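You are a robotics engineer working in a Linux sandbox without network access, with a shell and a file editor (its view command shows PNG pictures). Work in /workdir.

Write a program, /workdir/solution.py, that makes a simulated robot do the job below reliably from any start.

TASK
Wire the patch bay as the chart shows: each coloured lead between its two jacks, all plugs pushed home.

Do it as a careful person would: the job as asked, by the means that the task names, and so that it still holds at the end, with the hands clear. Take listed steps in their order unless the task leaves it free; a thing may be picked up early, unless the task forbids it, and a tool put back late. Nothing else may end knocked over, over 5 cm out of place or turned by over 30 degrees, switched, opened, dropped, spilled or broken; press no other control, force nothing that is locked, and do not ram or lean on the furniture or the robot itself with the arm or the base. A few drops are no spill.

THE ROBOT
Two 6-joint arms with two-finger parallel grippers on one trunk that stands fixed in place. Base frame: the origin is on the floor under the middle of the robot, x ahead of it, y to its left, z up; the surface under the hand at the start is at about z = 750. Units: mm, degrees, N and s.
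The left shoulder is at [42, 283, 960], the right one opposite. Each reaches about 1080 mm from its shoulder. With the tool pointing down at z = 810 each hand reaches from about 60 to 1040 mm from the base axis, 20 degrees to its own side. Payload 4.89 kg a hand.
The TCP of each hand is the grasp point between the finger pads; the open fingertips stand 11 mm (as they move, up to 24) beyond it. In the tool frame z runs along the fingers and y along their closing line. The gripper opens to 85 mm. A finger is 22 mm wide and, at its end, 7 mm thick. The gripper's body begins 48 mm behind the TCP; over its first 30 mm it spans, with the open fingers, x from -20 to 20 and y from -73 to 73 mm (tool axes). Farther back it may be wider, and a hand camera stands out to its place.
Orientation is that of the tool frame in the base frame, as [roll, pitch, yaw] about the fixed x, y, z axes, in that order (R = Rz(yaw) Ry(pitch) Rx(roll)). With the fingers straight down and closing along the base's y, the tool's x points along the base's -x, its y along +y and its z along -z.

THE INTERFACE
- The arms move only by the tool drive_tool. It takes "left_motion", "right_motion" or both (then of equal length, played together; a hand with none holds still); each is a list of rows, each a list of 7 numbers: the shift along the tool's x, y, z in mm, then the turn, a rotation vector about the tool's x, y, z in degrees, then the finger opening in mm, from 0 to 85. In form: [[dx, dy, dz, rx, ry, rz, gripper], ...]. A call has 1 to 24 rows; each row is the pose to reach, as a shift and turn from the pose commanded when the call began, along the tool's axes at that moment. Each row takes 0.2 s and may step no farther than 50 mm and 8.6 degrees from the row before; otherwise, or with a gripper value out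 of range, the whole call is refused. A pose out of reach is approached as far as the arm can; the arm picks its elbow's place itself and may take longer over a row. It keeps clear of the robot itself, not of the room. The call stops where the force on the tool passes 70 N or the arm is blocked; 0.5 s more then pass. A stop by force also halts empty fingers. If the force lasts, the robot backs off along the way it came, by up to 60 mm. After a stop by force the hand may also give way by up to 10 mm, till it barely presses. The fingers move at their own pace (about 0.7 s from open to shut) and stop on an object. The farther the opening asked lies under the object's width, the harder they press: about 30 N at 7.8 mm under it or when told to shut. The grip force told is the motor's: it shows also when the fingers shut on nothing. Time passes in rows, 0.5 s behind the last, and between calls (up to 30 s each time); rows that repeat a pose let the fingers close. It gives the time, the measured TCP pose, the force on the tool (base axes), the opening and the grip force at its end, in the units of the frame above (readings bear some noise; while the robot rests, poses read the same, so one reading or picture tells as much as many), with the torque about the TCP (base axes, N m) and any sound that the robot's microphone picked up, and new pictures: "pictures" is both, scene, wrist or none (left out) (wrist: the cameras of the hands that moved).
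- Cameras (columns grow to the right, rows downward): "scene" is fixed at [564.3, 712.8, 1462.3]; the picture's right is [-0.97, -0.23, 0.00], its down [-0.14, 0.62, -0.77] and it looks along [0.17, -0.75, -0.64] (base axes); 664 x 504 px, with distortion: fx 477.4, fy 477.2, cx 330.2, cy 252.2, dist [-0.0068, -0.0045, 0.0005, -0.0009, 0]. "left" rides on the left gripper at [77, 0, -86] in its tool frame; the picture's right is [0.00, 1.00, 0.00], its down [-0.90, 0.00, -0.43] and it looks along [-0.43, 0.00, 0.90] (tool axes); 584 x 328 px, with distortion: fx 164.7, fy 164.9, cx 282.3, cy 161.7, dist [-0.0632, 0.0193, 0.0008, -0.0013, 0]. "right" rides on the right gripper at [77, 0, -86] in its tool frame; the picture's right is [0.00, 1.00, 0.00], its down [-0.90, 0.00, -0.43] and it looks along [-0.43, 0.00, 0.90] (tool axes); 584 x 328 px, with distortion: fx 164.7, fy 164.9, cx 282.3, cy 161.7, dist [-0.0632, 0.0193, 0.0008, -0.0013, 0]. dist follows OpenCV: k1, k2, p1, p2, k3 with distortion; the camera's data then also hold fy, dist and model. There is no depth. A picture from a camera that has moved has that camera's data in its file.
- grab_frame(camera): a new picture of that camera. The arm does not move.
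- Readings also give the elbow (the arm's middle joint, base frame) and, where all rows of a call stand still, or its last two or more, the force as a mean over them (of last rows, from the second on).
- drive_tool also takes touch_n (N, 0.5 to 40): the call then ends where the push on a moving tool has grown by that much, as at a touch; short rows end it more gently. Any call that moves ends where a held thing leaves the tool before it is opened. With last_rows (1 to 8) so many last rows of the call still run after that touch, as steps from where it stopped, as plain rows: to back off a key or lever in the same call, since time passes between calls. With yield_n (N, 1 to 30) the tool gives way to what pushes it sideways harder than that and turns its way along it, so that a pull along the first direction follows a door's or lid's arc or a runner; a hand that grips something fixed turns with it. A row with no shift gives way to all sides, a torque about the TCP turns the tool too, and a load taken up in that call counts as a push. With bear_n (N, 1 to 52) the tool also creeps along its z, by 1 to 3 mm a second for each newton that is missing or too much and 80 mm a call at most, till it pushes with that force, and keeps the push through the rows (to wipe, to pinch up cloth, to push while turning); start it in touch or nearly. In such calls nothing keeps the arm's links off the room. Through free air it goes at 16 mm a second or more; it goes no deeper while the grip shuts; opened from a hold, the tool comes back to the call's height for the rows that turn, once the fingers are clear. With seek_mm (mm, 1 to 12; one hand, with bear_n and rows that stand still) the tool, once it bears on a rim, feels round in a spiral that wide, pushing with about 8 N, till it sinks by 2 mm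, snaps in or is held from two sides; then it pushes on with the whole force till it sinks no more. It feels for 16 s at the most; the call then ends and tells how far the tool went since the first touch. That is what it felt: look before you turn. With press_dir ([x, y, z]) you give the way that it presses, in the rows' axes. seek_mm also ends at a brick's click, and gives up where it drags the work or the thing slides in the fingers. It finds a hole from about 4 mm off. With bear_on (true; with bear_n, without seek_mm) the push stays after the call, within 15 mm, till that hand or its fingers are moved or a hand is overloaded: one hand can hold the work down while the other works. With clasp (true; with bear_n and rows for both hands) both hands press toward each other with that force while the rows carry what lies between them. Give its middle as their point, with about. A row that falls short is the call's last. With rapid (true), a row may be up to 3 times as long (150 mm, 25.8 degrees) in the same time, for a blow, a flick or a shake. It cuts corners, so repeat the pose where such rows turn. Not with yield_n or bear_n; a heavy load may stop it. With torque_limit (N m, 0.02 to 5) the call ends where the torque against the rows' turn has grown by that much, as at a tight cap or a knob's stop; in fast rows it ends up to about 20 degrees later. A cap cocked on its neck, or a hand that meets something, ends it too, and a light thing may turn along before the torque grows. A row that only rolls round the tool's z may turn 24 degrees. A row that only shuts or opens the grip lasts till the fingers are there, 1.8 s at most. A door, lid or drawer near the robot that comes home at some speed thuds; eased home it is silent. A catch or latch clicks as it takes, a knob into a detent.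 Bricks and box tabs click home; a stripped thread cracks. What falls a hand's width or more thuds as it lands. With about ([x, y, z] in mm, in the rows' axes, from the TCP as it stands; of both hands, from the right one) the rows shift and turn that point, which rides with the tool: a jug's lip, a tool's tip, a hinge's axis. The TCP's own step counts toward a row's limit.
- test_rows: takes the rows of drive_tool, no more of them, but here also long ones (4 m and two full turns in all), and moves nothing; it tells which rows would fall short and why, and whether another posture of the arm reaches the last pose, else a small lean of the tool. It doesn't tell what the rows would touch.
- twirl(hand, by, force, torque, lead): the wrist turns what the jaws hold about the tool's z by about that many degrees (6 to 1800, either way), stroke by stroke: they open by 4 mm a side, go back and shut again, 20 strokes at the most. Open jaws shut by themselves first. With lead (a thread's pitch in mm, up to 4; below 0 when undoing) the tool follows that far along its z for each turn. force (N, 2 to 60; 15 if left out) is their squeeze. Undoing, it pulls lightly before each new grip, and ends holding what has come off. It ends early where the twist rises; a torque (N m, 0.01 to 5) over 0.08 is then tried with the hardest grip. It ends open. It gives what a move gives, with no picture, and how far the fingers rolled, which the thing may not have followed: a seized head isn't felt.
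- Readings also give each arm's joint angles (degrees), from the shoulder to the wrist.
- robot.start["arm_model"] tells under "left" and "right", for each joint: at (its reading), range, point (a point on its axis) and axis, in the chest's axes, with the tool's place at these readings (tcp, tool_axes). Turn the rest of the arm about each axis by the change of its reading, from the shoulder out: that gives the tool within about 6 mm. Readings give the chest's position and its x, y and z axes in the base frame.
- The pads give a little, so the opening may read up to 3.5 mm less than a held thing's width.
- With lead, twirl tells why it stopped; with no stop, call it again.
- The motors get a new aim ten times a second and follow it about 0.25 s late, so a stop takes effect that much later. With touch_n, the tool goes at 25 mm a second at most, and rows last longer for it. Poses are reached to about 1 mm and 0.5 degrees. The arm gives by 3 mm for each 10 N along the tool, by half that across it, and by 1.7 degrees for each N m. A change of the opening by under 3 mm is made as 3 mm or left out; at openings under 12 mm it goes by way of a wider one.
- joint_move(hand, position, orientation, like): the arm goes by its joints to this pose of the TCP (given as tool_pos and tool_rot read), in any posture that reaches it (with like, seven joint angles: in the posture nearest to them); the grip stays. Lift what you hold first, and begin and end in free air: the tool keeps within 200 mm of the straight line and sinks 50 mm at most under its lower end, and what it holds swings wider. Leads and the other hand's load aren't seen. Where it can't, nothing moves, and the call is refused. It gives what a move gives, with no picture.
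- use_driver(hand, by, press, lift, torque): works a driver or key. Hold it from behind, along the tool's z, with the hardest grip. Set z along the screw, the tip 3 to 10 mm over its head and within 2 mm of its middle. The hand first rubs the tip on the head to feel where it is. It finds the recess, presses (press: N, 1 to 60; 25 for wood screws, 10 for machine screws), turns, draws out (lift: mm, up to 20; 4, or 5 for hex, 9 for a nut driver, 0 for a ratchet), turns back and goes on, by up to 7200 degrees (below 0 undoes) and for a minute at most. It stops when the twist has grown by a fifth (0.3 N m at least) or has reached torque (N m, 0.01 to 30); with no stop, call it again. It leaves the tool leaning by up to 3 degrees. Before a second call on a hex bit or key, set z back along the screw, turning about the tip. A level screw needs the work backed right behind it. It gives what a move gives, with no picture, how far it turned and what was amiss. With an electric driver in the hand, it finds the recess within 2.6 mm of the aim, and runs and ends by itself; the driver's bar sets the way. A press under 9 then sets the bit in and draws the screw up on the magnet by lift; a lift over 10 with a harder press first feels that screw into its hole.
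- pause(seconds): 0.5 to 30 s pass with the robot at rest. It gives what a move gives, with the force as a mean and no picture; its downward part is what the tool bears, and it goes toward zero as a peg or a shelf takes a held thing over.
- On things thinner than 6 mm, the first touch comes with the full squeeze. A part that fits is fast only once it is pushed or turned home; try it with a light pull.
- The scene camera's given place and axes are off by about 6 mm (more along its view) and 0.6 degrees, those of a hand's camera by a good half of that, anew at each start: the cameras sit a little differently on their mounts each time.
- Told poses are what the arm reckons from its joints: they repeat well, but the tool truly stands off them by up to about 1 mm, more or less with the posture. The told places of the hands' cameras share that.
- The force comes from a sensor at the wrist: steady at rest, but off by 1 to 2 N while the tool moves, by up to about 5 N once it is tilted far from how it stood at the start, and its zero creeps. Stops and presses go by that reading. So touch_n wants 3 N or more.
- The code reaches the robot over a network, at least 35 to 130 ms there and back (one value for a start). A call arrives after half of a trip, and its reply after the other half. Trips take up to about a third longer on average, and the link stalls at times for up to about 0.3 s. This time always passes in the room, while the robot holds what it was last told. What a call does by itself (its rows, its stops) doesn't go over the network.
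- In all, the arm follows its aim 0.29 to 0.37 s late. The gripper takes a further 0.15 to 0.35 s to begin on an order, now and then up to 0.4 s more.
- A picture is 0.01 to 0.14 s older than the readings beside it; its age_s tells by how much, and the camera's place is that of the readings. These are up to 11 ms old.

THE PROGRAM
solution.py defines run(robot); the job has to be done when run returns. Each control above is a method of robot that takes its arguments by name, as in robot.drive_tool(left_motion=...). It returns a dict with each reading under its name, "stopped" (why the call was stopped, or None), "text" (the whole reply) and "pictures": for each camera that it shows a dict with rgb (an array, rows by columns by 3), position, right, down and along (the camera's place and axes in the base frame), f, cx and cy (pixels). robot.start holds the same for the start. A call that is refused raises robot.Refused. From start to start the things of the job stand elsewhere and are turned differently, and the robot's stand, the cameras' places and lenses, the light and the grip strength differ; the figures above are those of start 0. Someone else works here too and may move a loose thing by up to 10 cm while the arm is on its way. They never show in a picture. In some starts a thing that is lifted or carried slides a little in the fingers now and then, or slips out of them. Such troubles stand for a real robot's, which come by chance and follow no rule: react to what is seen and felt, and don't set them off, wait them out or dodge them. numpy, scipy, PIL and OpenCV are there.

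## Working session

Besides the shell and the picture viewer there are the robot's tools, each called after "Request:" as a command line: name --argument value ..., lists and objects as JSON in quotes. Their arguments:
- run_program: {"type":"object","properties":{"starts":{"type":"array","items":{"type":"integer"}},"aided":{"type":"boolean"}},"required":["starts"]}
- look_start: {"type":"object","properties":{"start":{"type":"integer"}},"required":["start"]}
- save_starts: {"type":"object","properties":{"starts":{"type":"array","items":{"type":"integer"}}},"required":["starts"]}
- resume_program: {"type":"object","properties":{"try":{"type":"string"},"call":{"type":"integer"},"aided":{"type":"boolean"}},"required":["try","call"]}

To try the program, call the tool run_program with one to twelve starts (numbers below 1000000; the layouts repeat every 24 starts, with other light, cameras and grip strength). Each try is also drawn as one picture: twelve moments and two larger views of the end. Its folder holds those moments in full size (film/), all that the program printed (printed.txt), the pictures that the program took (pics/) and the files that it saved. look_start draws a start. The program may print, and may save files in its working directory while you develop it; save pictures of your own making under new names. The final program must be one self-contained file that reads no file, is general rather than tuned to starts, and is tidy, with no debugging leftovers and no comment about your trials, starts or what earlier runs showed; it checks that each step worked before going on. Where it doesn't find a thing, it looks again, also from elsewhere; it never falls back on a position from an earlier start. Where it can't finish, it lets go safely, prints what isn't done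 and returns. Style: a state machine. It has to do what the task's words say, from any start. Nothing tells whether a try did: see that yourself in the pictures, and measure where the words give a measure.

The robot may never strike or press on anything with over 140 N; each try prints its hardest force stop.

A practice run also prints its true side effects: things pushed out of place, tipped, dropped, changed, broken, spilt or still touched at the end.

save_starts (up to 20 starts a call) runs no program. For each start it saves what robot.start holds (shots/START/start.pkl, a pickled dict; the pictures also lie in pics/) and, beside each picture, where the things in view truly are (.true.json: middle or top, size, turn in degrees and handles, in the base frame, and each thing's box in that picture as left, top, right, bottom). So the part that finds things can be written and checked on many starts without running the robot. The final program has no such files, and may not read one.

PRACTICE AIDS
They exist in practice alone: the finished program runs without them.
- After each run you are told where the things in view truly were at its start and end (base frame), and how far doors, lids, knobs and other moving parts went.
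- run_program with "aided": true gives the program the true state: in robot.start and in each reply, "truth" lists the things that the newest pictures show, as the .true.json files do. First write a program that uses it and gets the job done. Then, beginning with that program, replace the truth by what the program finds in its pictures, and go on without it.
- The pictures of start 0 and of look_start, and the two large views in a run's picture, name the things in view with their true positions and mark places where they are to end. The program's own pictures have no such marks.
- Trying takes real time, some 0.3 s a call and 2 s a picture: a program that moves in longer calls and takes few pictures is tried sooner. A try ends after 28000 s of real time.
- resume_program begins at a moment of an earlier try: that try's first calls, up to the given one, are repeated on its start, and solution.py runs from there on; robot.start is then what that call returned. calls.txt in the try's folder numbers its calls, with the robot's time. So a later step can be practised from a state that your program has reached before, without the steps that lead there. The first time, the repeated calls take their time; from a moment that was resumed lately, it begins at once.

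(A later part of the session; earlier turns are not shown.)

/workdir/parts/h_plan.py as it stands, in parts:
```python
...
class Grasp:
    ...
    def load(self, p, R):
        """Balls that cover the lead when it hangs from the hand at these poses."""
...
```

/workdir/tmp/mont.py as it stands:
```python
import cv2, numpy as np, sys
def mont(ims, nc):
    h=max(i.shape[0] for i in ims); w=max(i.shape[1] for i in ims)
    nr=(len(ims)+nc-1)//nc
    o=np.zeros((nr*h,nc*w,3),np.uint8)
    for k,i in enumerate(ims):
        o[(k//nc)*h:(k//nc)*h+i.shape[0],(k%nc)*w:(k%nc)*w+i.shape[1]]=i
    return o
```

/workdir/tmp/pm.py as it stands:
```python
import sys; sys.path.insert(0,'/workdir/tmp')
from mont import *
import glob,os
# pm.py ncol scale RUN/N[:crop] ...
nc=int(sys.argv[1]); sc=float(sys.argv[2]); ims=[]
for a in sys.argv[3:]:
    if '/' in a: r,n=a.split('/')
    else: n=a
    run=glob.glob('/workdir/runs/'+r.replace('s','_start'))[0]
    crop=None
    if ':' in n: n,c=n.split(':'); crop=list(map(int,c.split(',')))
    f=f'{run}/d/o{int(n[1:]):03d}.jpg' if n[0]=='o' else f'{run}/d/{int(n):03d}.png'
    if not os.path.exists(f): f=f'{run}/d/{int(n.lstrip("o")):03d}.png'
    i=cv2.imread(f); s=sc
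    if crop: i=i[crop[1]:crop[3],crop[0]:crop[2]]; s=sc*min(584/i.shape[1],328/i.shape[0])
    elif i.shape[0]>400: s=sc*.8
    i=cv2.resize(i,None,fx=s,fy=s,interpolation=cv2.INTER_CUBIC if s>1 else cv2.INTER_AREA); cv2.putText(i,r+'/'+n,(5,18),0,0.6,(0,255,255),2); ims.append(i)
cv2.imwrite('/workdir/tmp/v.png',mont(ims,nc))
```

```bash
cd /workdir && python3 tmp/pm.py 3 0.95 019s45/182 019s45/186 019s45/188 019s45/191 019s45/195 019s45/197 019s45/208 019s45/209 019s45/212; sed -n '130,368p' parts/h_plan.py
```

```text
                            for slant in SLANTS for inward, depth, extra in ways], clutter)


def cord_holds(lead):
    """Places where a lying cord runs clearly: (point, direction, way to the rest, distance from the bend, curvature)."""
    cord = lead.cord[lead.cord[:, 3] < 4.5, :3]
    if len(cord) == 0:
        return
    stout = np.average(lead.beads[:, :3], axis=0, weights=np.maximum(lead.beads[:, 3] - CORD_R, 0.01) ** 3)
    out = np.linalg.norm(cord - stout, axis=1)
    bend = cord[out > out.max() - 4.0].mean(0)
    for k, point in enumerate(cord):
        near, off = flat(cord[np.linalg.norm(cord - point, axis=1) < 17.0] - point), np.linalg.norm(point - bend)
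        _, spread, axes = np.linalg.svd(near - near.mean(0))
        if (off < 30.0 or k % 2) and len(near) > 2 and spread[1] < 0.4 * spread[0] and np.linalg.norm(near.mean(0)) < 6.0:
            yield point, axes[0], cord.mean(0) - point, 1.15 * off, spread[1] / spread[0]


def carrying_grasps(space, arm, lead, others):
    """Grasps by which a lead on the table can be laid somewhere else."""
    rods = [Grasp(arm, plug, plug.centre, plug.axis, -UP, lead.rest(plug), 0.0, 9.0) for plug in lead.plugs]
    rods += [Grasp(arm, None, point, axis, -UP, rest, 0.0, 13.0, length=Grasp.length + off, cost=3.5 + off / 20 + 6.0 * curvature)
             for point, axis, rest, off, curvature in cord_holds(lead)]
    found = []
    for rod in rods:
        depth = min(rod.centre[2] - TABLE_Z - 1.0, rod.depth)
        cost = rod.cost + (0.0 if rod.plug else 1.5 * ramp(depth, 6.0, 2.0))
        grasps = [dataclasses.replace(rod, axis=sign * rod.axis, inward=frame(rod.axis, -UP)[:, 0], slant=slant, depth=depth,
                                      mirrored=mirrored, cost=cost + abs(slant - 65.0) / 40)
                  for sign in (1, -1) for slant, mirrored in CARRYING_SLANTS]
        own = beside(lead.beads, rod.centre, rod.axis, *((TIP, 60.0) if rod.plug else (28.0, 28.0)))
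        stiff = (own[:, 3] > 3.0) | (rod.plug is not None)
        found += feasible(space, grasps, others.plus([own[stiff]], [own[~stiff]]))
    return sorted(found, key=lambda grasp: grasp.cost)


# ------------------------------------------------------- plans at the patch bay

def seating_cost(space, arm, hold, jack, clutter, heights):
    """For each lean, the cost of coming down over the jack, pushing the plug home and letting go."""
    p, R = hold.upright(space.bay.jack(jack) - UP * SHAFT, LEANS)
    coming = [space.cost(arm, p + UP * height, R, 14.0, clutter) for height in heights]
    return approach_cost(space, arm, p, R, NARROW, clutter) + 0.5 * np.max(coming, axis=0)


class Transfer:
    """The cheapest ways to skim a lead's second plug to its jack, round the leads that already stand."""

    def __init__(self, space, arm, hold, anchor, jack, clutter):
        self.space, self.arm, self.hold, bay = space, arm, hold, space.bay
        cells = bay.jack(anchor) + np.array([bay.axes @ [PITCH / 2 * i, ROW_GAP / 4 * j, 0.0]
                                             for i in range(-15, 16) for j in range(-9, 10)])
        reach = max(115.0, np.linalg.norm(bay.jack(jack) - bay.jack(anchor)) + 25.0)
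        self.cells = cells = cells[np.linalg.norm(cells - bay.jack(anchor), axis=1) < reach]
        first = seated_plug(bay, anchor)
        self.clutter = clutter = clutter.plus([first.beads()[:6]], [beads(first.at(-np.arange(35.0, 100.0, 10.0)), 4.0)])
        crowded = ramp(clutter.distance(cells[:, None] + UP * np.arange(0.0, 40.0, 12.0)[:, None], 20.0).min(1), 13.0, 7.0)
        final = seating_cost(space, arm, hold, jack, clutter, [SHAFT]) + 20.0 * crowded[self.cell(bay.jack(jack))]
        self.to_go = np.full((len(cells), len(LEANS)), np.inf)
        if final.min() >= BLOCKED:
            return
        toward = angle_between(heading(LEANS), (bay.jack(anchor) - cells)[:, None] + 1e-6 * UP)
        cost = space.cost(arm, *hold.upright(cells[:, None] + UP * SKIM, LEANS), 14.0, clutter) + 5.0 * ramp(toward, 90.0, 20.0)
        cost += (25.0 * ramp(np.linalg.norm(cells - bay.jack(anchor), axis=1), 32.0, 16.0) + 10.0 * crowded)[:, None]
        index = np.arange(cost.size).reshape(cost.shape)
        a, b = np.array(sorted(cKDTree(cells).query_pairs(27.0))).T
        for one, other in space.spans():
            cost += 8.0 * ramp(segment_distance(cells, one, other), 24.0, 10.0)[:, None]
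            across = (cells - one) @ np.cross(UP, other - one)
            under = (across[a] * across[b] <= 0) & (segment_distance((cells[a] + cells[b]) / 2, one, other) < 14.0)
            a, b = a[~under], b[~under]
        steps = np.linalg.norm(cells[a] - cells[b], axis=1)[:, None] / 20.0 * np.ones(len(LEANS))
        starts = np.r_[index[a].ravel(), index.ravel()]
        ends = np.r_[index[b].ravel(), np.roll(index, 1, axis=1).ravel()]
        weights = np.r_[steps.ravel(), np.full(cost.size, 0.8)] * (0.2 + 0.15 * (cost.ravel()[starts] + cost.ravel()[ends]))
        free = np.maximum(cost.ravel()[starts], cost.ravel()[ends]) < BLOCKED
        goal, landing = self.cell(bay.jack(jack)), final < BLOCKED
        graph = sparse.coo_matrix((np.r_[weights[free], 0.01 + (final + 0.5 * cost[goal])[landing]],
                                   (np.r_[starts[free], index[goal, landing]], np.r_[ends[free], [cost.size] * landing.sum()])),
                                  shape=(cost.size + 1,) * 2)
        to_go, self.onward = csgraph.dijkstra(graph.tocsr(), False, cost.size, return_predecessors=True)
        self.to_go = to_go[:-1].reshape(cost.shape) + 0.5 * cost

    def cell(self, points):
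        return np.argmin(np.linalg.norm(flat(self.cells - points[..., None, :]), axis=-1), axis=-1)

    def entries(self, grasp):
        """The cells and leans near a grasp, with what it costs to go on from each."""
        gaps = np.linalg.norm(flat(self.cells - grasp.centre - lift_for(grasp.plug)), axis=1)
        turns = np.abs(wrap(LEANS - lean_of(grasp.pose()[1], grasp.plug.axis)))
        cells, leans = np.nonzero((gaps < gaps.min() + 20.0)[:, None] & (turns < 38.0))
        return cells, leans, self.to_go[cells, leans] + gaps[cells] / 60.0 + turns[leans] / 60.0

    def best(self, grasp):
        """The cheapest way from a grasp, on which the plug is first turned upright: (cost, tip's places, leans)."""
        (p, R), (cells, leans, cost) = grasp.pose(), self.entries(grasp)
        for k, pose in enumerate(zip(*self.hold.upright(self.cells[cells] + UP * SKIM, LEANS[leans]))):
            if cost[k] < BLOCKED:
                cost[k] += 0.2 * self.space.cost(self.arm, *straight(p + lift_for(grasp.plug), R, *pose, 9.0, 5.0), 14.0, self.clutter).clip(max=25.0).sum()
        best = np.argmin(cost)
        return (cost[best], *self.path(cells[best], leans[best])) if cost[best] < BLOCKED else (BLOCKED, None, None)

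    def path(self, cell, lean):
        states = [cell * len(LEANS) + lean]
        while self.onward[states[-1]] != self.to_go.size:
            states.append(self.onward[states[-1]])
        cells, leans = np.divmod(states, len(LEANS))
        return self.cells[cells] + UP * SKIM, LEANS[leans]


def lean_of(R, axis):
    """The way the hand leans once the plug it holds has been turned upright."""
    return bearing(swing(axis, -UP) @ -R[:, 2])


def nearest_lean(degrees):
    return np.rint(degrees / 15.0).astype(int) % len(LEANS)


def lift_for(plug):
    """The shift that takes a loose plug off the panel, or out of a jack, so that it can be turned upright."""
    way = -plug.axis if plug.axis[2] < -0.8 else UP
    return way * max(PANEL_Z + SKIM + TIP - plug.centre[2], 4.0) / way[2]


def out_of_the_way(space, colour):
    """Whether a lead's loose plug stands on the panel, or lies toward the front, clear of the back row."""
    anchor, plug = space.ends(colour)
    ahead = (plug.at(np.array([-BARREL_HALF, TIP])) - anchor.centre) @ space.bay.axes[:, 1]
    return stands(plug, space.bay) or ahead.max() < -20.0


def plan_second(space, colour, jack):
    """The best way to take a lead's loose plug and skim it to a jack: (cost, grasp, tip's places, leans)."""
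    (first, plug), anchor, others = space.ends(colour), space.jacks_of(colour)[0], space.clutter(colour)
    clutter = others.plus([first.beads()[:6]], [beside(space.cord(colour), plug.centre, plug.axis, TIP, 50.0)])
    transfers = functools.cache(lambda arm, slant: Transfer(space, arm, Hold(slant, FULL_DEPTH), anchor, jack, others))
    grasps = [grasp for arm in space.arms for grasp in wiring_grasps(space, arm, plug, first.centre - plug.centre, clutter)]
    bounds = [grasp.cost + 2.0 * grasp.arm.parked + transfers(grasp.arm, grasp.slant).entries(grasp)[2].min() for grasp in grasps]
    best = (BLOCKED, None, None, None)
    for k in np.argsort(bounds)[:16]:
        if bounds[k] < best[0]:
            grasp = grasps[k]
            cost, *path = transfers(grasp.arm, grasp.slant).best(grasp)
            best = min(best, (cost + grasp.cost + 2.0 * grasp.arm.parked, grasp, *path), key=lambda plan: plan[0])
    return best


class Options:
    """What it costs to seat a lead's first plug, by arm, slant, the hand's lean and where the second plug comes to stand.

    The hand leans to the front right, over the empty part of the bay, and the second plug stands to the front left."""
    LANDING = -125.0

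    def __init__(self, space, colour, jack, tried):
        bay, clutter = space.bay, space.clutter(colour)
        again = sum(1.5 * ramp(np.abs(wrap(LEANS - lean)), 15.0, 0.0) for lean in tried)
        self.seating = {(arm, slant): again + seating_cost(space, arm, Hold(slant, 6.0), jack, clutter, [SHAFT, 75.0, SHAFT + HOVER])
                        for arm in space.arms for slant in SLANTS}
        spots = bay.jack(jack) + HANG_GAP * heading(LEANS)
        column = spots[:, None] + UP * np.arange(20.0, 150.0, 15.0)[:, None]
        crowded = 10.0 * ramp(clutter.distance(column, 40.0).min(1), 28.0, 8.0)
        off_panel = 12.0 * ramp(bay.box().distance(spots - UP * BAY_HEIGHT / 2), -22.0, 0.0)
        self.landing = crowded + off_panel + (wrap(LEANS - bay.yaw - self.LANDING) / 15.0) ** 2

    def best(self, arm, slant, side):
        """(cost, lean) with the second plug hanging `side` degrees round from the way the hand leans."""
        costs = self.seating[arm, slant] + self.landing[nearest_lean(LEANS + side)]
        return costs.min(), LEANS[np.argmin(costs)]

    def least(self):
        return min(self.best(arm, slant, -90.0)[0] + SLANTS[slant] for arm, slant in self.seating)


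# ------------------------------------------------------------ laying a lead down

def laid_out(bends, ways):
    """Points along leads at rest, with their bends at the given places and their tips pointing the given ways."""
    along = np.r_[0.0, np.repeat(np.linspace(20.0, LEG + TIP, 8), 2)][:, None]
    across = np.r_[0.0, np.tile([-LEG_GAP / 2, LEG_GAP / 2], 8)][:, None]
    return bends[..., None, :] + along * ways[..., None, :] + across * np.cross(UP, ways)[..., None, :]


class Places:
    """Where a lead can be laid in the clear, the best place first; with options, so that it is easy to wire from there."""

    def __init__(self, space, colour, options=None):
        self.space, self.clutter, table = space, space.clutter(colour), space.table
        spots = np.array([table.point(depth, side, BARREL_R) for depth in np.arange(table.front + 45, table.front + 480, 25.0)
                          for side in np.arange(table.right + 150, table.left - 60, 40.0)])
        middles, ways = np.repeat(spots, len(LEANS), axis=0), np.tile(heading(LEANS), (len(spots), 1))
        bends = middles - ways * (LEG + TIP) / 2
        points = laid_out(bends, ways)
        gap = np.min([box.distance(points) for box in space.fixtures()] + [table.margin(points) - 20.0], axis=(0, 2))
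        gap[gap > 14.0] = np.minimum(gap[gap > 14.0], self.clutter.distance(points[gap > 14.0], 90.0).min(1) - 15.0)
        bends, ways, middles, cost = (values[gap > 14.0] for values in (bends, ways, middles, penalty(gap, 40.0, 14.0)))
        if options is None:
            along, across, _ = ((middles - space.bay.centre) @ space.bay.axes).T
            cost += 6.0 * ramp(np.abs(along), 330.0, 230.0) * (across < 0)
        else:
            cost += self._wiring_cost(options, bends, ways)
        order = np.argsort(cost)[:400]
        self.bends, self.ways, self.costs = bends[order], ways[order], cost[order]

    def _wiring_cost(self, options, bends, ways):
        centres = bends + LEG * ways + LEG_GAP / 2 * np.cross(UP, ways) + 10.0 * UP
        cost = np.full(len(bends), BLOCKED)
        for arm in self.space.arms:
            wiring = options.best(arm, 35.0, -90.0)[0]
            open_to = np.flatnonzero(cost > wiring)
            poses = {skew: grasp_pose(centres[open_to], ways[open_to] @ spin(UP * skew), -UP, 35.0, 6.0) for skew in (-20.0, 0.0, 20.0)}
            taking = [np.minimum(self.space.cost(arm, *pose, OPEN, self.clutter, 12.0), 12.0 if skew else BLOCKED) for skew, pose in poses.items()]
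            cost[open_to] = np.minimum(cost[open_to], wiring + np.mean(taking, axis=0))
        return cost

    def choose(self, grasp):
        """The best place for a lead that is held so: (cost, bend, way of its tips)."""
        if len(self.costs) == 0:
            return np.inf, None, None
        places, axes = grasp.laying(self.bends, self.ways, 4)
        laying = self.space.cost(grasp.arm, places, axes, OPEN, self.clutter).max(1)
        arriving = self.space.cost(grasp.arm, places[:, 0], axes[:, 0], OPEN, self.space.clutter(strict=True), 16.0)
        turning = np.abs(grasp.arm.kinematics.solve(places[:, 0], axes[:, 0])[0] - grasp.arm.kinematics.solve(*grasp.pose())[0]).max(1)
        costs = self.costs + np.maximum(laying, arriving) + turning / 150 + np.linalg.norm(self.bends - grasp.centre, axis=1) / 400
        best = np.argmin(costs)
        return costs[best], self.bends[best], self.ways[best]


def plan_move(space, colour, options=None):
    """The best way to lay a lead somewhere else: (cost, grasp, bend, way of its tips)."""
    places, best = Places(space, colour, options), (np.inf, None, None, None)
    for arm in space.arms:
        for grasp in carrying_grasps(space, arm, space.lying[colour], places.clutter)[:14]:
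            if grasp.cost + places.costs.min(initial=np.inf) >= best[0]:
                break
            cost, bend, way = places.choose(grasp)
            if grasp.cost + cost < best[0]:
                best = (grasp.cost + cost, grasp, bend, way)
    return best
```

View /workdir/tmp/v.png

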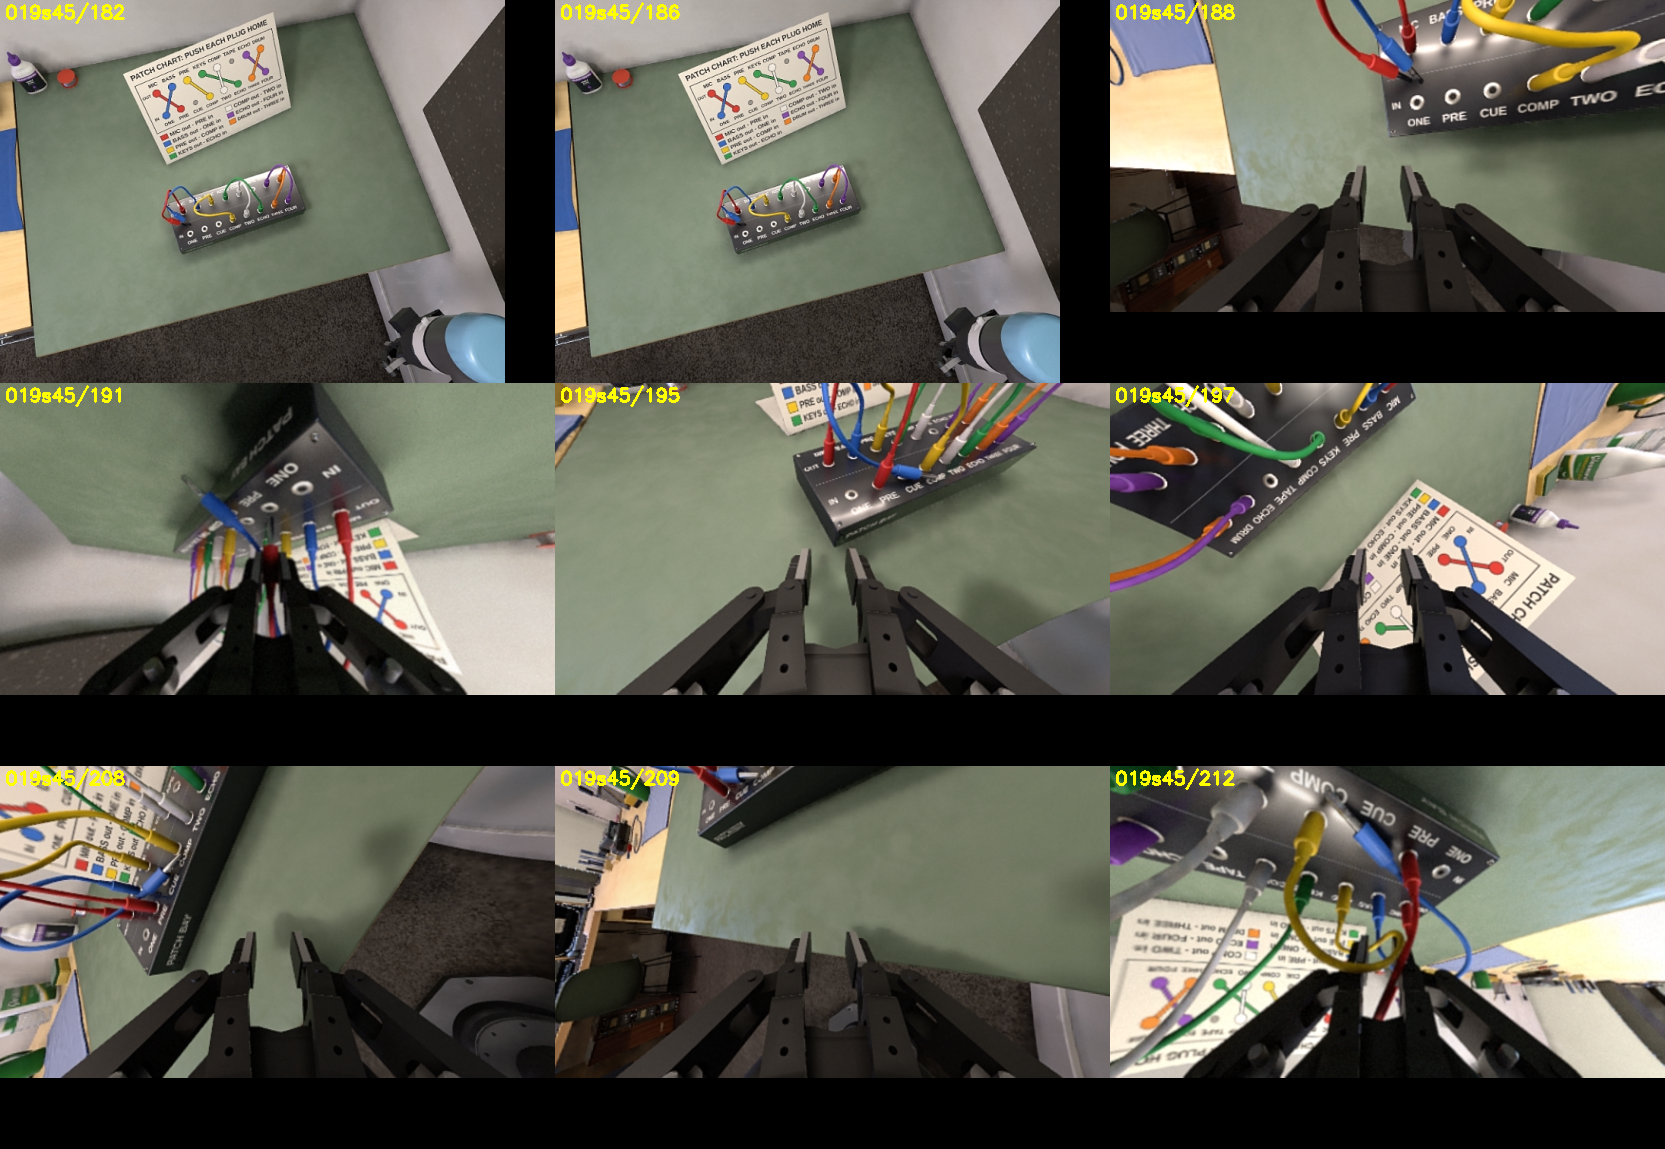

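```bash
cd /workdir && cat > tmp/d3.py <<'EOF'
import glob,re,sys,collections
for col in sys.argv[1].split(','):
  print('==',col)
  for run in sys.argv[2:]:
    for d in sorted(glob.glob(f'/workdir/runs/{run}_start*'),key=lambda d:int(d.split('start')[-1])):
        st=None; seq=[]; last=None
        for l in open(d+'/log.txt'):
            m=re.match(r'\[ *([\d.]+) c(\d+) p(\d+)\] +(.*)',l)
            if not m: continue
            t=m[4]
            if t.startswith('STATE'):
                if last: seq.append(last); last=None
                st=t.split()[1:]
            if st and st[1]==col:
                if t.startswith('second [['):
                    v=re.findall(r'-?[\d.]+',t)[:3]; last=f"({','.join(str(int(float(x))) for x in v)})"
                if t.startswith('side'): v=t.split(); seq.append(f"s{v[1]}/l{v[-1][:-2]}")
                if t.startswith('second plan'):
                    if last: seq.append(last); last=None
                    v=t.split(); seq.append(f"<{float(v[2]):.0f}{v[3][0] if len(v)>3 else ''}>")
        print(d.split('/')[-1][4:].replace('start',''),*seq)
EOF
python3 tmp/d3.py red,blue,orange 018 019
```

```text
== red
1 s-88/l-23 (-17,-38,24) (-17,-37,23) (-16,-37,25) (-19,-38,25) <4l>
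2 s-87/l-26 (-15,-39,24) (-16,-39,23) <9l>
3 s95/l156 (-15,-42,28) (-17,-43,29) (-17,-43,29) <3l>
4 s89/l155 (-17,-41,28) (-18,-41,28) (-18,-42,27) (-17,-42,28) (-18,-43,27) (-19,-45,28) <6l>
5 s-54/l-46 (-27,-32,26) (-13,-69,18) (-12,-67,15) <7l>
7 s-74/l-27 (-18,-37,24) (-18,-36,24) (-18,-35,24) <3r>
8 s-80/l-28 (-19,-37,25) (-21,-114,-26) (-11,-113,-26) <5l>
12 s-96/l-20 (-15,-38,25) (-15,-38,25) (-15,-37,25) (-13,-34,25) <5l>
19 s-54/l-43 (-27,-31,27) (-29,-29,25) (-28,-30,25) <3r>
20 s-83/l-16 (-10,-40,25) (-12,-40,26) (-11,-40,25) (-12,-40,25) (-12,-40,25) (-12,-39,24) (-14,-39,24) <4l>
22 s-91/l-17 (-13,-39,25) (-12,-39,26) (-13,-39,25) (-15,-38,23) <4l>
23 s-91/l-21 (-13,-39,25) (-14,-36,24) <5l>
24 s-92/l-17 (-12,-40,25) (-13,-38,25) (-13,-38,24) (-12,-37,25) <7l>
30 s-87/l-26 (-20,-36,25) (-19,-37,25) (-19,-37,25) (-20,-37,25) (-20,-37,25) (-19,-37,25) (-20,-36,25) (-19,-36,24) (-19,-36,25) (-20,-35,24) <4r>
33 s-91/l-20 (-14,-39,24) (-15,-37,22) <4l>
34 s85/l157 (-19,-40,29) (-17,-43,29) <6l>
35 s-86/l-19 (-13,-41,26) (20,-69,15) (21,-69,13) <53l> (48,-60,10) (49,-61,13) <5l>
37 s-74/l-26 (-19,-36,25) (-39,-55,-1)
38 s-75/l-34 (-21,-36,24) (-22,-35,23) (-22,-35,23) (-22,-33,23) (-21,-34,20) <4r>
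39 s-108/l-10 (-14,-42,27) (-15,-41,27) (-15,-42,28) (-8,-42,27) <9l>
40 s-92/l-19 (-12,-41,25) (-13,-39,25) (-13,-39,25) (-16,-41,26) <3l>
41 s-92/l-14 (-12,-41,25) (-12,-40,25) (-12,-40,25) (-12,-40,25) (-12,-40,24) (-12,-40,24) (-12,-40,25) (-13,-39,24) (-14,-40,25) (-18,-74,22) (-19,-72,20) <6l>
42 s-82/l-28 (-20,-36,24) (-20,-36,24) (-20,-36,24) (-21,-35,23) <3l>
45 s-75/l-35 (-24,-33,24) (-27,-30,21) <9l>
== blue
1 s-120/l7 (-10,-54,28) (-8,-54,29) <2l>
2 s-115/l-11 (-37,-32,26) (-38,-32,24) <1000> (-34,-33,26) <3r>
3 s-113/l6 (-10,-42,24) (-10,-42,25) (-9,-43,24) <1l>
4 s-103/l-10 (-19,-46,24) (-20,-44,25) <1r>
5 s-115/l-16 (-47,-41,16) (9,-119,-38) (9,-119,-39) <1000> (10,-120,-39) <3l>
7 s-115/l-12 (-28,-52,26) (-27,-51,27) <1r> (-38,-75,24) (-39,-75,25) <1l>
8 s-89/l-28 (-35,-36,26) (-35,-36,25) <18l>
12 s-100/l-4 (-19,-44,28) (-20,-42,25) <2r>
19 s-107/l-13 (13,-80,-2) (13,-80,-4) <28l> (38,-93,-3) (38,-93,-4) <16l>
20 s-95/l-16 (-28,-43,24) (-29,-43,25) <6r> (-36,-44,27) (-36,-44,26) <6r>
22 s-103/l-2 (-10,-46,25) (-12,-41,24) <1r>
23 s-103/l-21 (-30,-36,24) (-4,-99,1) (-4,-99,0) <2r>
24 s-116/l13 (-1,-51,28) (-3,-50,29) <1l>
30 s-103/l-11 (-23,-55,25) (-22,-55,25) <1r>
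33 s-87/l-20 (-14,-40,24) (-15,-39,24) <2r>
34 s-115/l7 (-40,-55,18) (44,-100,-1) (44,-100,-2) <4l>
35 s-114/l-4 (31,-118,-38) (30,-120,-39) <561l> (-15,-113,-26) (-15,-113,-26) <5l>
37 s-99/l-11 (-34,-44,23)
38 s-95/l-19 (-28,-40,24) (-12,-55,20) (-11,-58,21) <1r>
39 s-100/l-10 (-32,-45,22) (-29,-44,21) <5r>
40 s-84/l-19 (-26,-42,26) (-24,-37,27) <7r>
41 s-116/l16 (56,-70,-4) (56,-71,-5) <50l>
42 s-91/l-28 (-24,-40,26) (-26,-38,24) (-26,-37,25) <3r>
45 s-96/l-35 (-50,-29,24) (-52,-22,20) (-52,-22,20) <1000> (14,65,-21) (140,-158,-58) (35,-73,-2) <1000>
== orange
1 s-93/l-38 (-42,-37,28) (-42,-36,28) <1r>
2 s-105/l-56 (-54,-19,27) (-54,-19,27) <22r>
3 s-78/l-54 (-36,-26,27) (-35,-24,26) (-35,-25,26) <5l>
4 s-72/l-55 (-38,-21,24) (-37,-22,25) <4l>
5 s-81/l-61 (-42,-21,23) (-40,-21,26) <2r>
7 s-108/l-42 (-41,-29,29) (-42,-28,29) <6r>
8 s-86/l-43 (-39,-27,24) (-38,-26,24) <11l>
12 s-81/l-50 (-35,-25,26) (-35,-23,25) (-35,-23,25) <5r>
19 s-78/l-28 (-23,-37,25) (-22,-37,26) <7r>
20 s-65/l-61 (-40,-19,27) (-41,-19,26) <11r>
22 s-77/l-62 (-43,-15,26) (-43,-16,27) <17r>
23 s-100/l-21 (-29,-39,28) (-29,-40,28) <1r>
24 s-77/l-47 (-34,-27,25) (-33,-27,26) (-33,-27,26) <4r>
30 s-89/l-56 (-40,-18,25) (-39,-19,26) <3l>
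33 s-69/l-50 (-36,-24,25) (-36,-23,25) <2r>
34 s-84/l-38 (-31,-34,24) (-31,-34,25) <2r>
35 s-89/l-63 (-44,-14,26) (-44,-14,27) <1000> (-44,-13,27) <1000> s-71/l-49 (-32,-34,23) (-31,-34,25) <3r>
37
38 s-80/l-49 (-36,-26,24) (-37,-25,23) <12r>
39 s-66/l-70 (-41,-12,26) (-41,-12,26) <1000> (-41,-12,26) <1000> s-62/l-55 (-32,-29,25) (-31,-30,26) <1r>
40 s-81/l-49 (-34,-28,25) (-33,-27,26) <6r>
41 s-81/l-44 (-31,-28,24) (-31,-28,24) <3r>
42 s-77/l-58 (-41,-16,25) (-40,-16,26) <17r>
45 s-78/l-65 (-41,-14,27) (-40,-14,26) <35r>
```

```bash
cd /workdir && cat parts/e_leads.py | sed -n 1,333p
```

```text
# ------------------------------------------------------------ plugs and leads

LYING_Z = TABLE_Z + BARREL_R
HANG_GAP, HANG_DROP = 45.0, 56.0
ALONG_CORD = np.linspace(0, np.pi, 27)


def beads(points, radii):
    """Balls that stand for a thin thing: rows of x, y, z and radius."""
    points = np.reshape(points, (-1, 3))
    return np.c_[points, np.broadcast_to(radii, len(points))]


NO_BEADS = beads(np.zeros((0, 3)), 0.0)


class Plug:
    """The middle of a plug's barrel and the direction of its tip."""

    def __init__(self, centre, axis, score=1.0):
        self.centre, self.axis, self.score = np.array(centre, float), unit(axis), float(score)

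    def at(self, along):
        return self.centre + np.multiply.outer(along, self.axis)

    def beads(self):
        return beads(self.at([-25, -19, -11, -4, 4, 11, 22, 32, 42]), [4.5, 5, 7, 7, 7, 7, 3.2, 3.2, 3.2])

    def distance(self, points):
        return segment_distance(points, self.at(-BARREL_HALF - CONE), self.at(TIP))


def seated_plug(bay, jack):
    return Plug(bay.jack(jack) + UP * BARREL_HALF, -UP)


def arch(first, second):
    """Evenly spaced points where the cord between two standing plugs should run."""
    t = np.linspace(0, 1, len(ALONG_CORD))[:, None]
    a, b = first.at(-BARREL_HALF - CONE), second.at(-BARREL_HALF - CONE)
    curves = [(1 - t) ** 3 * a + 3 * t * (1 - t) ** 2 * (a - k * first.axis) + 3 * t * t * (1 - t) * (b - k * second.axis)
              + t ** 3 * b for k in range(40, 200, 8)]
    curve = min(curves, key=lambda c: abs(np.linalg.norm(np.diff(c, axis=0), axis=1).sum() - CORD_LENGTH))
    run = np.r_[0.0, np.cumsum(np.linalg.norm(np.diff(curve, axis=0), axis=1))]
    return np.stack([np.interp(t[:, 0] * run[-1], run, curve[:, k]) for k in range(3)], -1)


class Sag:
    """How a standing cord departs from its arch, and the doubt that is left about it."""
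    MODES = np.stack([np.sin(ALONG_CORD) * np.sin(k * ALONG_CORD) / k for k in (1, 2, 3)], -1)

    def __init__(self, bends=np.zeros((3, 3)), doubt=10.0):
        self.bends, self.doubt = bends, doubt

    def beads(self, curve):
        return beads(curve + self.MODES @ self.bends, CORD_R + self.doubt * np.sin(ALONG_CORD) ** 2)

    def refit(self, views, colour, curve):
        """The sag that the views show, or this one if they show too little of the cord."""
        layers, chance, bends = [], np.random.default_rng(0), self.bends
        for view in views:
            own, known = np.moveaxis(view.layer(colour), -1, 0)
            own = own * (known if colour == "white" else view.clear)
            pixels = cv2.distanceTransform((own < 0.35).astype(np.uint8), cv2.DIST_L2, 3)
            scale = np.linalg.norm(curve.mean(0) - view.pose()[0]) / view.focal[0]
            layers.append(np.dstack([np.minimum(pixels * scale, 25.0), np.maximum(known, own)]).astype(np.float32))

        def misfit(points):
            gap, known = np.moveaxis([view.sample(points, layer) for view, layer in zip(views, layers)], -1, 0)
            return (gap * known + 4.0 * (1 - known)).mean((0, -1)), known.sum(0)

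        for size in np.geomspace(25.0, 1.5, 12):
            tries = bends + chance.normal(size=(200, 3, 3)) * size
            curves = curve + self.MODES @ tries
            stretch = np.linalg.norm(np.diff(curves, axis=1), axis=2).sum(1) - CORD_LENGTH
            cost = misfit(curves)[0] + (stretch / 25.0) ** 2 + ((tries - self.bends) ** 2).sum((1, 2)) / 70.0 ** 2
            bends = tries[np.argsort(cost)[:16]].mean(0)
        gap, known = misfit(curve + self.MODES @ bends)
        return Sag(bends, 3.0 + 7.0 * ramp(gap, 2.0, 5.0)) if np.mean(known > 1.5) > 0.7 and gap < 6.0 else self


# A plug's outline: along its axis, across it, which end face bulges there, the outward normal, and a weight.
OUTLINE = np.array([(along, side * BARREL_R, 0, 0, side, 1.0) for along in (-13, -6.5, 0, 6.5, 13) for side in (-1, 1)]
                   + [(along, side * 4.5, 0, 0, side, 0.8) for along in (-21, -27) for side in (-1, 1)]
                   + [(BARREL_HALF, side * across, 1, 1, 0, 1.0) for across in (4.2, 5.2) for side in (-1, 1)]
                   + [(-BARREL_HALF, side * 6.3, -1, -1, 0, 0.5) for side in (-1, 1)])


def contrast_fit(view, edge, step, body):
    """The fit of a white plug before things that may be white too: it must be even along its barrel and change at its outline."""
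    count, weight = len(OUTLINE), OUTLINE[:, -1] / OUTLINE[:, -1].sum()
    inside, outside, body = np.split(view.sample(np.concatenate([edge - step, edge + step, body], 1), view.shades), [count, 2 * count], axis=1)
    seen = view.sample(edge, view.clear) * weight
    change = (inside - outside)[..., :3]
    change = np.linalg.norm(change, axis=-1) * np.where(change[..., 0] > 0, 1.0, 0.6)
    lines = np.stack([inside[:, 0:10:2, 0], inside[:, 1:10:2, 0]], 1)
    uneven = np.minimum(np.abs(np.diff(lines, axis=-1)).mean((1, 2)) + np.abs(np.diff(body[..., 0], axis=-1)).mean(1), 1.0)
    fit = dot(seen, (0.3 + 0.7 * inside[..., 3]) * np.tanh(1.4 * change))
    return fit - seen.sum(1) * (0.06 + 0.4 * uneven + 0.4 * (1 - body[..., 3]).mean(1)), seen.sum(1)


def outline_fit(view, colour, centres, axes, reach, low):
    """How well plugs at these poses explain one view (0 to 1), and how much of their outline it shows."""
    eye = view.pose()[0]
    ray = unit(centres - eye)
    across = unit(np.cross(axes, ray))
    onward = np.cross(ray, across)
    along, side, face, normal_onward, normal_across, weight = OUTLINE.T
    bulge = np.abs(dot(axes, ray))[:, None] * face * np.sqrt(BARREL_R ** 2 - side ** 2)
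    edge = (centres[:, None] + axes[:, None] * along[:, None] + across[:, None] * side[:, None]
            + onward[:, None] * bulge[..., None])
    pixel = np.linalg.norm(centres - eye, axis=1) / view.focal[0]
    step = ((onward[:, None] * normal_onward[:, None] + across[:, None] * normal_across[:, None])
            * np.maximum(reach, 1.7 * pixel)[:, None, None])
    ends = centres[:, None] + axes[:, None] * np.array([[-33.0], [-10.0], [0.0], [10.0], [36.0], [54.0]])
    if colour == "white" and not low:
        return contrast_fit(view, edge, step, ends[:, 1:4])
    values = view.sample(np.concatenate([edge - step, edge + step, ends], 1), view.layer(colour, low))
    (inside, outside, ends), n = np.split(values, [len(side), 2 * len(side)], axis=1), weight.sum()
    seen = inside[..., 1] * (0.4 + 0.6 * outside[..., 1]) * weight
    cord, body, past = ends[:, 0, 0] * ends[:, 0, 1], ends[:, 1:4], ends[:, 4:, 0] * ends[:, 4:, 1]
    hollow = ((1 - body[..., 0]) * body[..., 1]).mean(1)
    fit = (dot(seen, inside[..., 0] - outside.prod(-1)) / n + 0.08 * cord - 0.3 * hollow
           - 0.08 * past @ ([0.0, 2.0] if colour == "white" else [1.0, 1.0]))
    return fit, seen.sum(1) / n


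def plug_scores(views, colour, centres, axes, reach=0.0, low=False):
    fits, seen = np.mean([outline_fit(view, colour, centres, axes, reach, low) for view in views], axis=0)
    return fits / (0.4 + 0.6 * seen)


def refine_plug(views, colour, plug, lying=False, spread=3.0, rounds=11, bay=None):
    """Moves the plug to where it fits the views best; a lying plug stays flat on the table, and no tip sinks into a given bay."""
    chance = np.random.default_rng(0)
    free = np.array([1.0, 1.0, 0.0 if lying else 1.0])
    centre, axis = plug.centre, unit(plug.axis * free)
    if lying:
        centre = flat(centre) + UP * LYING_Z
    for k in range(rounds):
        size = spread * (0.12 / spread) ** (k / (rounds - 1))
        centres = centre + chance.normal(size=(120, 3)) * size * free
        axes = unit(axis + chance.normal(size=(120, 3)) * size / 14 * free)
        sunk = bay.sunk(centres + TIP * axes) if bay else 0.0
        best = np.argsort(plug_scores(views, colour, centres, axes, size, lying) - 0.03 * sunk)[-12:]
        centre, axis = centres[best].mean(0), unit(axes[best].mean(0))
    return Plug(centre, axis, plug_scores(views, colour, centre[None], axis[None], low=lying)[0])


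def stoutness(view, colour, spots, low):
    """How far the colour round each spot is as thick as a barrel, and whether the view shows the spot."""
    layer = view.layer(colour, low)
    inner = cv2.distanceTransform((layer[..., 0] > 0.4).astype(np.uint8), cv2.DIST_L2, 3)
    depth, known = np.moveaxis(view.sample(spots, np.dstack([inner, layer[..., 1]])), -1, 0)
    radius = depth * np.linalg.norm(spots - view.pose()[0], axis=-1) / view.focal[0]
    return ramp(radius, 1.5, 7.0) * known, known


def spread_out(points, merit, spacing, count):
    """Indices of the best points that keep their spacing from one another."""
    left, chosen = np.argsort(-merit), []
    spacing = np.broadcast_to(spacing, len(points))
    while len(left) and len(chosen) < count:
        chosen.append(left[0])
        left = left[np.linalg.norm(points[left] - points[left[0]], axis=1) > spacing[left[0]]]
    return np.array(chosen, int)


def sphere(count):
    height = np.linspace(-1, 1, count)
    return heading(np.arange(count) * 137.508) * np.sqrt(1 - height ** 2)[:, None] + UP * height[:, None]


def find_plugs(views, colour, spots, lying):
    """The plugs of a colour whose barrels lie near some of the spots, the clearest first."""
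    stout, known = np.sum([stoutness(view, colour, spots, lying) for view in views], axis=0)
    merit = stout / (0.7 * known + 0.3 * len(views))
    spots, merit = spots[merit > 0.3], merit[merit > 0.3]
    ways = heading(np.arange(0.0, 360.0, 8.0)) if lying else sphere(260)
    axes, shifts = np.repeat(ways, 3, axis=0), np.tile([-7.0, 0.0, 7.0], len(ways))[:, None]
    guesses = []
    for spot in spots[spread_out(spots, merit, 7.0, 14)]:
        scores = plug_scores(views, colour, spot + axes * shifts, axes, 3.5, lying)
        best = np.argmax(scores)
        guesses.append(Plug(spot + axes[best] * shifts[best], axes[best], scores[best]))
    plugs = []
    for guess in sorted(guesses, key=lambda g: -g.score)[:7]:
        if guess.score > 0.2 and all(np.linalg.norm(guess.centre - plug.centre) > 8 or dot(guess.axis, plug.axis) < 0.8
                                     for plug in plugs):
            plugs.append(refine_plug(views, colour, guess, lying))
    found = []
    for plug in sorted(plugs, key=lambda p: -p.score):
        if plug.score > 0.35 and all(other.distance(plug.centre) > 10 for other in found):
            found.append(plug)
    return found


def settle_plug(views, colour, plug, spread=2.0):
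    """Refines a plug on the table, which lies flat unless the views clearly show it raised."""
    lying = refine_plug(views, colour, plug, True, spread)
    if len(views) < 2:
        return lying
    raised = refine_plug(views, colour, plug, False, spread)
    flat_score = plug_scores(views, colour, lying.centre[None], lying.axis[None])[0]
    lifted = raised.centre[2] > LYING_Z + 3.0 and raised.score > flat_score + 0.05
    return raised if lifted else lying


def hanging_plug(view, colour, held):
    """The second plug of a lead that hangs from an upright one, or None if it does not show."""
    way, gap, drop, tilt = (grid.reshape(-1, 1) for grid in np.mgrid[0:360:4.0, -15:16:3.0, -18:100:6.0, -0.2:0.3:0.2])
    gap = gap + 22.0 * ramp(drop, 10.0, 50.0)
    centres = held.centre + heading(way[:, 0]) * (HANG_GAP + gap) - UP * (HANG_DROP + drop)
    axes = unit(-UP - tilt * heading(way[:, 0]))
    scores = plug_scores([view], colour, centres, axes, 3.0)
    best = np.argmax(scores - 0.03 * np.hypot(gap[:, 0] / 10.0, drop[:, 0] / 25.0))
    note("   hanging", (centres[best] - held.centre).round(), tilt[best].round(1), round(scores[best], 2), against(Plug(centres[best], axes[best]), view, colour))  #D
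    return Plug(centres[best], axes[best], scores[best]) if scores[best] > 0.5 else None


def stands(plug, bay):
    """Whether a plug stands on its tip on the panel, or in a jack's mouth."""
    return angle_between(plug.axis, -UP) < 50.0 and bay.box().distance(plug.at(TIP)) < 10.0


def absence(views, colour, plug, slack):
    """How clearly the views show that a plug is not within the slack of its place, from 0 to 1."""
    shifts = slack * np.mgrid[-1:1.1:0.25, -1:1.1:0.25, -0.5:0.6:0.5].reshape(3, -1).T
    barrels = plug.at(np.array([-12.0, -4.0, 4.0, 12.0])) + shifts[:, None]
    own, known = np.moveaxis([view.sample(barrels, view.layer(colour)) for view in views], -1, 0)
    return ((1 - own) * known).mean((0, 2)).min()


def standing_plugs(views, colour, bay, anchor):
    """Plugs that stand on their tips on the panel near a seated one, and lean more or less toward it."""
    ways = sphere(300)[240:]
    spots = plane_grid(flat(anchor.centre), bay.axes, (100.0, 100.0), 4.0).reshape(-1, 3)
    spots = spots[np.linalg.norm(flat(spots - anchor.centre), axis=1) > 16.0]
    spots, axes = np.repeat(spots, len(ways), axis=0), np.tile(-ways, (len(spots), 1))
    centres = spots + UP * (PANEL_Z - 1.0 - TIP * axes[:, 2:])
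    likely = (bay.box().distance(centres + TIP * axes) < 2.0) & (dot(flat(axes), unit(flat(spots - anchor.centre))) > -0.15)
    centres, axes = centres[likely], axes[likely]
    likely = np.mean([view.sample(centres, view.layer(colour)) @ [1.0, -1.0] for view in views], axis=0) > -0.45
    centres, axes = centres[likely], axes[likely]
    if len(centres) == 0:
        return []
    scores = plug_scores(views, colour, centres, axes, 3.0)
    guesses = spread_out(np.c_[centres, 25.0 * axes], scores, 9.0, 5)
    plugs = [refine_plug(views, colour, Plug(centres[k], axes[k]), bay=bay) for k in guesses if scores[k] > 0.15]
    return [plug for plug in plugs if stands(plug, bay) and plug.score > 0.35]


def loose_plugs(views, colour, bay, anchor):
    """Plugs near a seated one, those that stand on the panel first; others count only if they show very clearly."""
    plugs = standing_plugs(views, colour, bay, anchor)
    if max((plug.score for plug in plugs), default=0.0) < 0.65:
        spots = anchor.centre + np.mgrid[-150:151:4.5, -150:151:4.5, -62:60:4.5].reshape(3, -1).T
        spots = spots[(anchor.distance(spots) > 12.0) & (bay.box().distance(spots) > 4.0)]
        plugs += [plug for plug in find_plugs(views, colour, spots, False) if plug.score > 0.55 and bay.sunk(plug.at(TIP)) < 6.0]
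    plugs = sorted((plug for plug in plugs if anchor.distance(plug.centre) > 11.0), key=lambda plug: -plug.score - 0.08 * stands(plug, bay))
    note("   second", [((p.centre - anchor.centre) @ bay.axes).round().tolist() + [round(p.score, 2), (p.axis @ bay.axes)[:2].round(2).tolist()] for p in plugs[:3]])  #D
    return plugs


def trace_lead(views, colour, table, floor, step):
    """Beads along the lead that shows over a grid just above the table (NaN where none can lie)."""
    heights, usable = np.arange(TABLE_Z + CORD_R, TABLE_Z + 42.0, 1.5), np.isfinite(floor[..., 0])
    middle, found = floor[usable].mean(0), NO_BEADS
    for view in sorted(views, key=lambda v: angle_between(v.pose()[0] - middle, UP)):
        eye, fit = view.pose()[0], np.zeros(usable.shape)
        fit[usable] = view.sample(floor[usable], view.layer(colour, True)).prod(-1)
        filled = ndimage.binary_opening(fit > 0.3, np.ones((2, 2))) if step < 3 else fit > 0.3
        radius = (ndimage.distance_transform_edt(filled) - 0.5) * step
        if radius.max() > 24.0:
            filled &= ndimage.distance_transform_edt(radius <= 24.0) * step > 45.0
        merit = radius + 6.0 * ndimage.gaussian_filter(fit, 2.5 / step)
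        ridge = filled & (merit > ndimage.maximum_filter(merit, 3) - 1.2)
        if not ridge.any():
            continue
        chosen = spread_out(floor[ridge], merit[ridge], np.maximum(radius[ridge] + 1.5, 6.5), 200)
        spots, radii = floor[ridge][chosen], np.clip(radius[ridge][chosen] - 1.0, CORD_R, BARREL_R)
        rays = eye + (spots - eye)[:, None] * ((heights - eye[2]) / (middle[2] - eye[2]))[:, None]
        agreement, known = np.zeros((2,) + rays.shape[:2])
        for other in views:
            if other is not view:
                layer = other.layer(colour, True)
                own, shown = np.moveaxis(other.sample(rays, cv2.GaussianBlur(layer, (0, 0), 0.8)), -1, 0)
                agreement, known = agreement + own * shown, known + shown
        agreement = (agreement + 0.25 * 0.3) / (known + 0.25)
        neighbours = np.exp(-0.5 * (np.linalg.norm(spots[:, None] - spots, axis=-1) / 9.0) ** 2)
        smooth = neighbours @ agreement / neighbours.sum(1, keepdims=True) - 0.003 * np.abs(heights - LYING_Z)
        best = np.arange(len(spots)), np.argmax(smooth, axis=1)
        new = beads(rays[best], radii)
        explained = segment_distance(found[:, None, :3], rays[:, 0], rays[:, -1]) < found[:, 3:] + 4.0
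        found = np.concatenate([found, new[(agreement[best] > 0.2) & ~explained.any(0)]])
    inner = table.margin(found[:, :3]) > 14.0
    if not inner.any():
        return NO_BEADS
    found = found[cKDTree(found[inner, :3]).query(found[:, :3])[0] < 25.0]
    gaps = np.linalg.norm(found[:, None, :3] - found[:, :3], axis=-1)
    labels = csgraph.connected_components(gaps < 20.0)[1]
    sizes = np.bincount(labels, found[:, 3] / CORD_R * (table.margin(found[:, :3]) > 14.0))
    near = gaps[labels == np.argmax(sizes)].min(0) < 55.0
    return found[np.isin(labels, labels[near]) & (sizes[labels] > 6.5)]


def lying_plugs(views, colour, trace):
    """The plugs of a traced lead, as far as they can be made out."""
    stout = flat(trace[trace[:, 3] > 3.5, :3]) + UP * LYING_Z
    if len(stout) == 0:
        return []
    spots = (stout[:, None] + plane_grid(np.zeros(3), np.eye(3), (3, 3), 3.0).reshape(-1, 3)).reshape(-1, 3)
    plugs = [settle_plug(views, colour, plug) for plug in find_plugs(views, colour, spots, True)[:2]]
    return [plug for plug in plugs if plug.score > 0.5]


class Lead:
    """A lead on the table: beads along its cord, and its plugs as far as they were made out."""

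    def __init__(self, cord, plugs=()):
        self.plugs = list(plugs)
        for plug in self.plugs:
            cord = cord[plug.distance(cord[:, :3]) > BARREL_R + 4]
        self.cord = cord
        self.beads = np.concatenate([cord] + [plug.beads() for plug in self.plugs])
        self.middle = self.beads[:, :3].mean(0)

    def rest(self, plug):
        """The way from one plug to the rest of the lead."""
        others = [other.centre for other in self.plugs if other is not plug]
        return (others[0] if others else self.middle) - plug.centre
```

```bash
cd /workdir && grep -h -A2 "hanging" runs/019_start45/log.txt | cut -c1-200 | head -12
```

```text
[ 137.6 c53 p21]    hanging [-42.   0. -50.] [0.2] 1.01 TRUE along 2.1 off [ 0.4  2.3 -0.1] ang 4.4
[ 137.6 c53 p21]    side -75 1.5 (0, 0) -35.0
[ 137.6 c53 p21]     route  right [0, 1] [(0.4, 0.1)]
--
[ 343.4 c144 p39]    hanging [-42.  31. -74.] [0.] 1.01 TRUE along -6.3 off [ -0.1 -10.4   2.2] ang 12.0
[ 343.4 c144 p39]    side -96 1.1 (0, 1) -35.0
[ 343.4 c144 p39]     route  right [0, 11, 1] [(0.4, 0.1), (0.4, 0.1)]
--
[ 608.7 c254 p62]    hanging [  27.   55. -122.] [-0.2] 0.68 TRUE along -9.9 off [-12.9  -8.1   1.1] ang 17.8
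[ 608.7 c254 p62]    side -146 1.6 (0, 2) 10.0
[ 608.7 c254 p62]     route  right [0, 2, 20, 12, 1] [(0.2, 0.1), (0.3, 0.1), (0.7, 0.1), (0.5, 0.2)]
--
```

```bash
cd /workdir && cat > tmp/d4.py <<'EOF'
import pickle,glob,sys,re,numpy as np
for run in sys.argv[1:]:
  for d in sorted(glob.glob(f'/workdir/runs/{run}_start*'),key=lambda d:int(d.split('start')[-1])):
    states={}; 
    for l in open(d+'/log.txt'):
        m=re.match(r'\[ *([\d.]+) c(\d+) p(\d+)\] +STATE (.*)',l)
        if m: states.setdefault(int(m[3]),[]).append(m[4])
    last={}; out=[]; names=set()
    for f in sorted(glob.glob(d+'/d/[0-9]*.pkl')):
        D=pickle.load(open(f,'rb')); n=int(f[-7:-4])
        for t in D['truth'] or []:
            names.add(t['name'])
            if not t['name'].endswith('plug'):
                c=np.array(t['centre']); k=t['name']
                if k in last and last[k][1][2]<775 and c[2]<775 and np.linalg.norm(c-last[k][1])>12:
                    between=[s for q in range(last[k][0],n) for s in states.get(q,[])]
                    if not any(s.split()[0] in('move_lead','take_first','recover','bring_first') and s.split()[1]==k.split()[0] for s in between):
                        out.append(f"{k} {last[k][0]}-{n} {(c-last[k][1])[:2]} {[s for s in between if s.split()[0] in('move_lead','take_first')]}")
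                last[k]=(n,c)
    bays=[(pickle.load(open(f,'rb'))['bay']) for f in sorted(glob.glob(d+'/d/[0-9]*.pkl'))[14:]]
    bays=[b for b in bays if b]
    print(d.split('/')[-1],'bay',(bays[-1][0]-bays[0][0])[:2].round(),round(bays[-1][1]-bays[0][1],1),*out,sep=' | ')
print(names)
EOF
python3 tmp/d4.py 018 019
```

```text
018_start1 | bay | [0. 0.] | 0.1 | yellow lead 33-34 [ 67. 138.] []
018_start2 | bay | [ 3. -1.] | 0.1
018_start3 | bay | [1. 0.] | 0.2
018_start4 | bay | [0. 0.] | 0.2
018_start5 | bay | [0. 0.] | 0.1
018_start7 | bay | [-1.  1.] | -0.1
018_start8 | bay | [0. 0.] | 0.1 | yellow lead 33-34 [ 7. 92.] []
018_start12 | bay | [0. 0.] | -0.0
018_start19 | bay | [ 4. -1.] | -0.1
018_start20 | bay | [1. 0.] | -0.1 | purple lead 51-52 [ 71. -88.] []
018_start22 | bay | [1. 0.] | -0.0
018_start23 | bay | [0. 0.] | -0.1
019_start24 | bay | [ 1. -0.] | 0.1
019_start30 | bay | [-0.  1.] | -0.2
019_start33 | bay | [ 0. -0.] | 0.0
019_start34 | bay | [1. 1.] | 0.0
019_start35 | bay | [-0. -0.] | -0.0
019_start37 | bay | [0. 0.] | -0.0
019_start38 | bay | [ 3. -0.] | -1.6
019_start39 | bay | [ 0. -0.] | 0.2
019_start40 | bay | [0. 0.] | 0.1
019_start41 | bay | [-1. -0.] | -0.1
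019_start42 | bay | [1. 0.] | 0.0
019_start45 | bay | [0. 2.] | -0.1
{'red lead', 'white plug', 'yellow plug', 'red plug', 'yellow lead', 'green lead', 'green plug', 'blue plug', 'white lead', 'purple lead', 'blue lead'}
```

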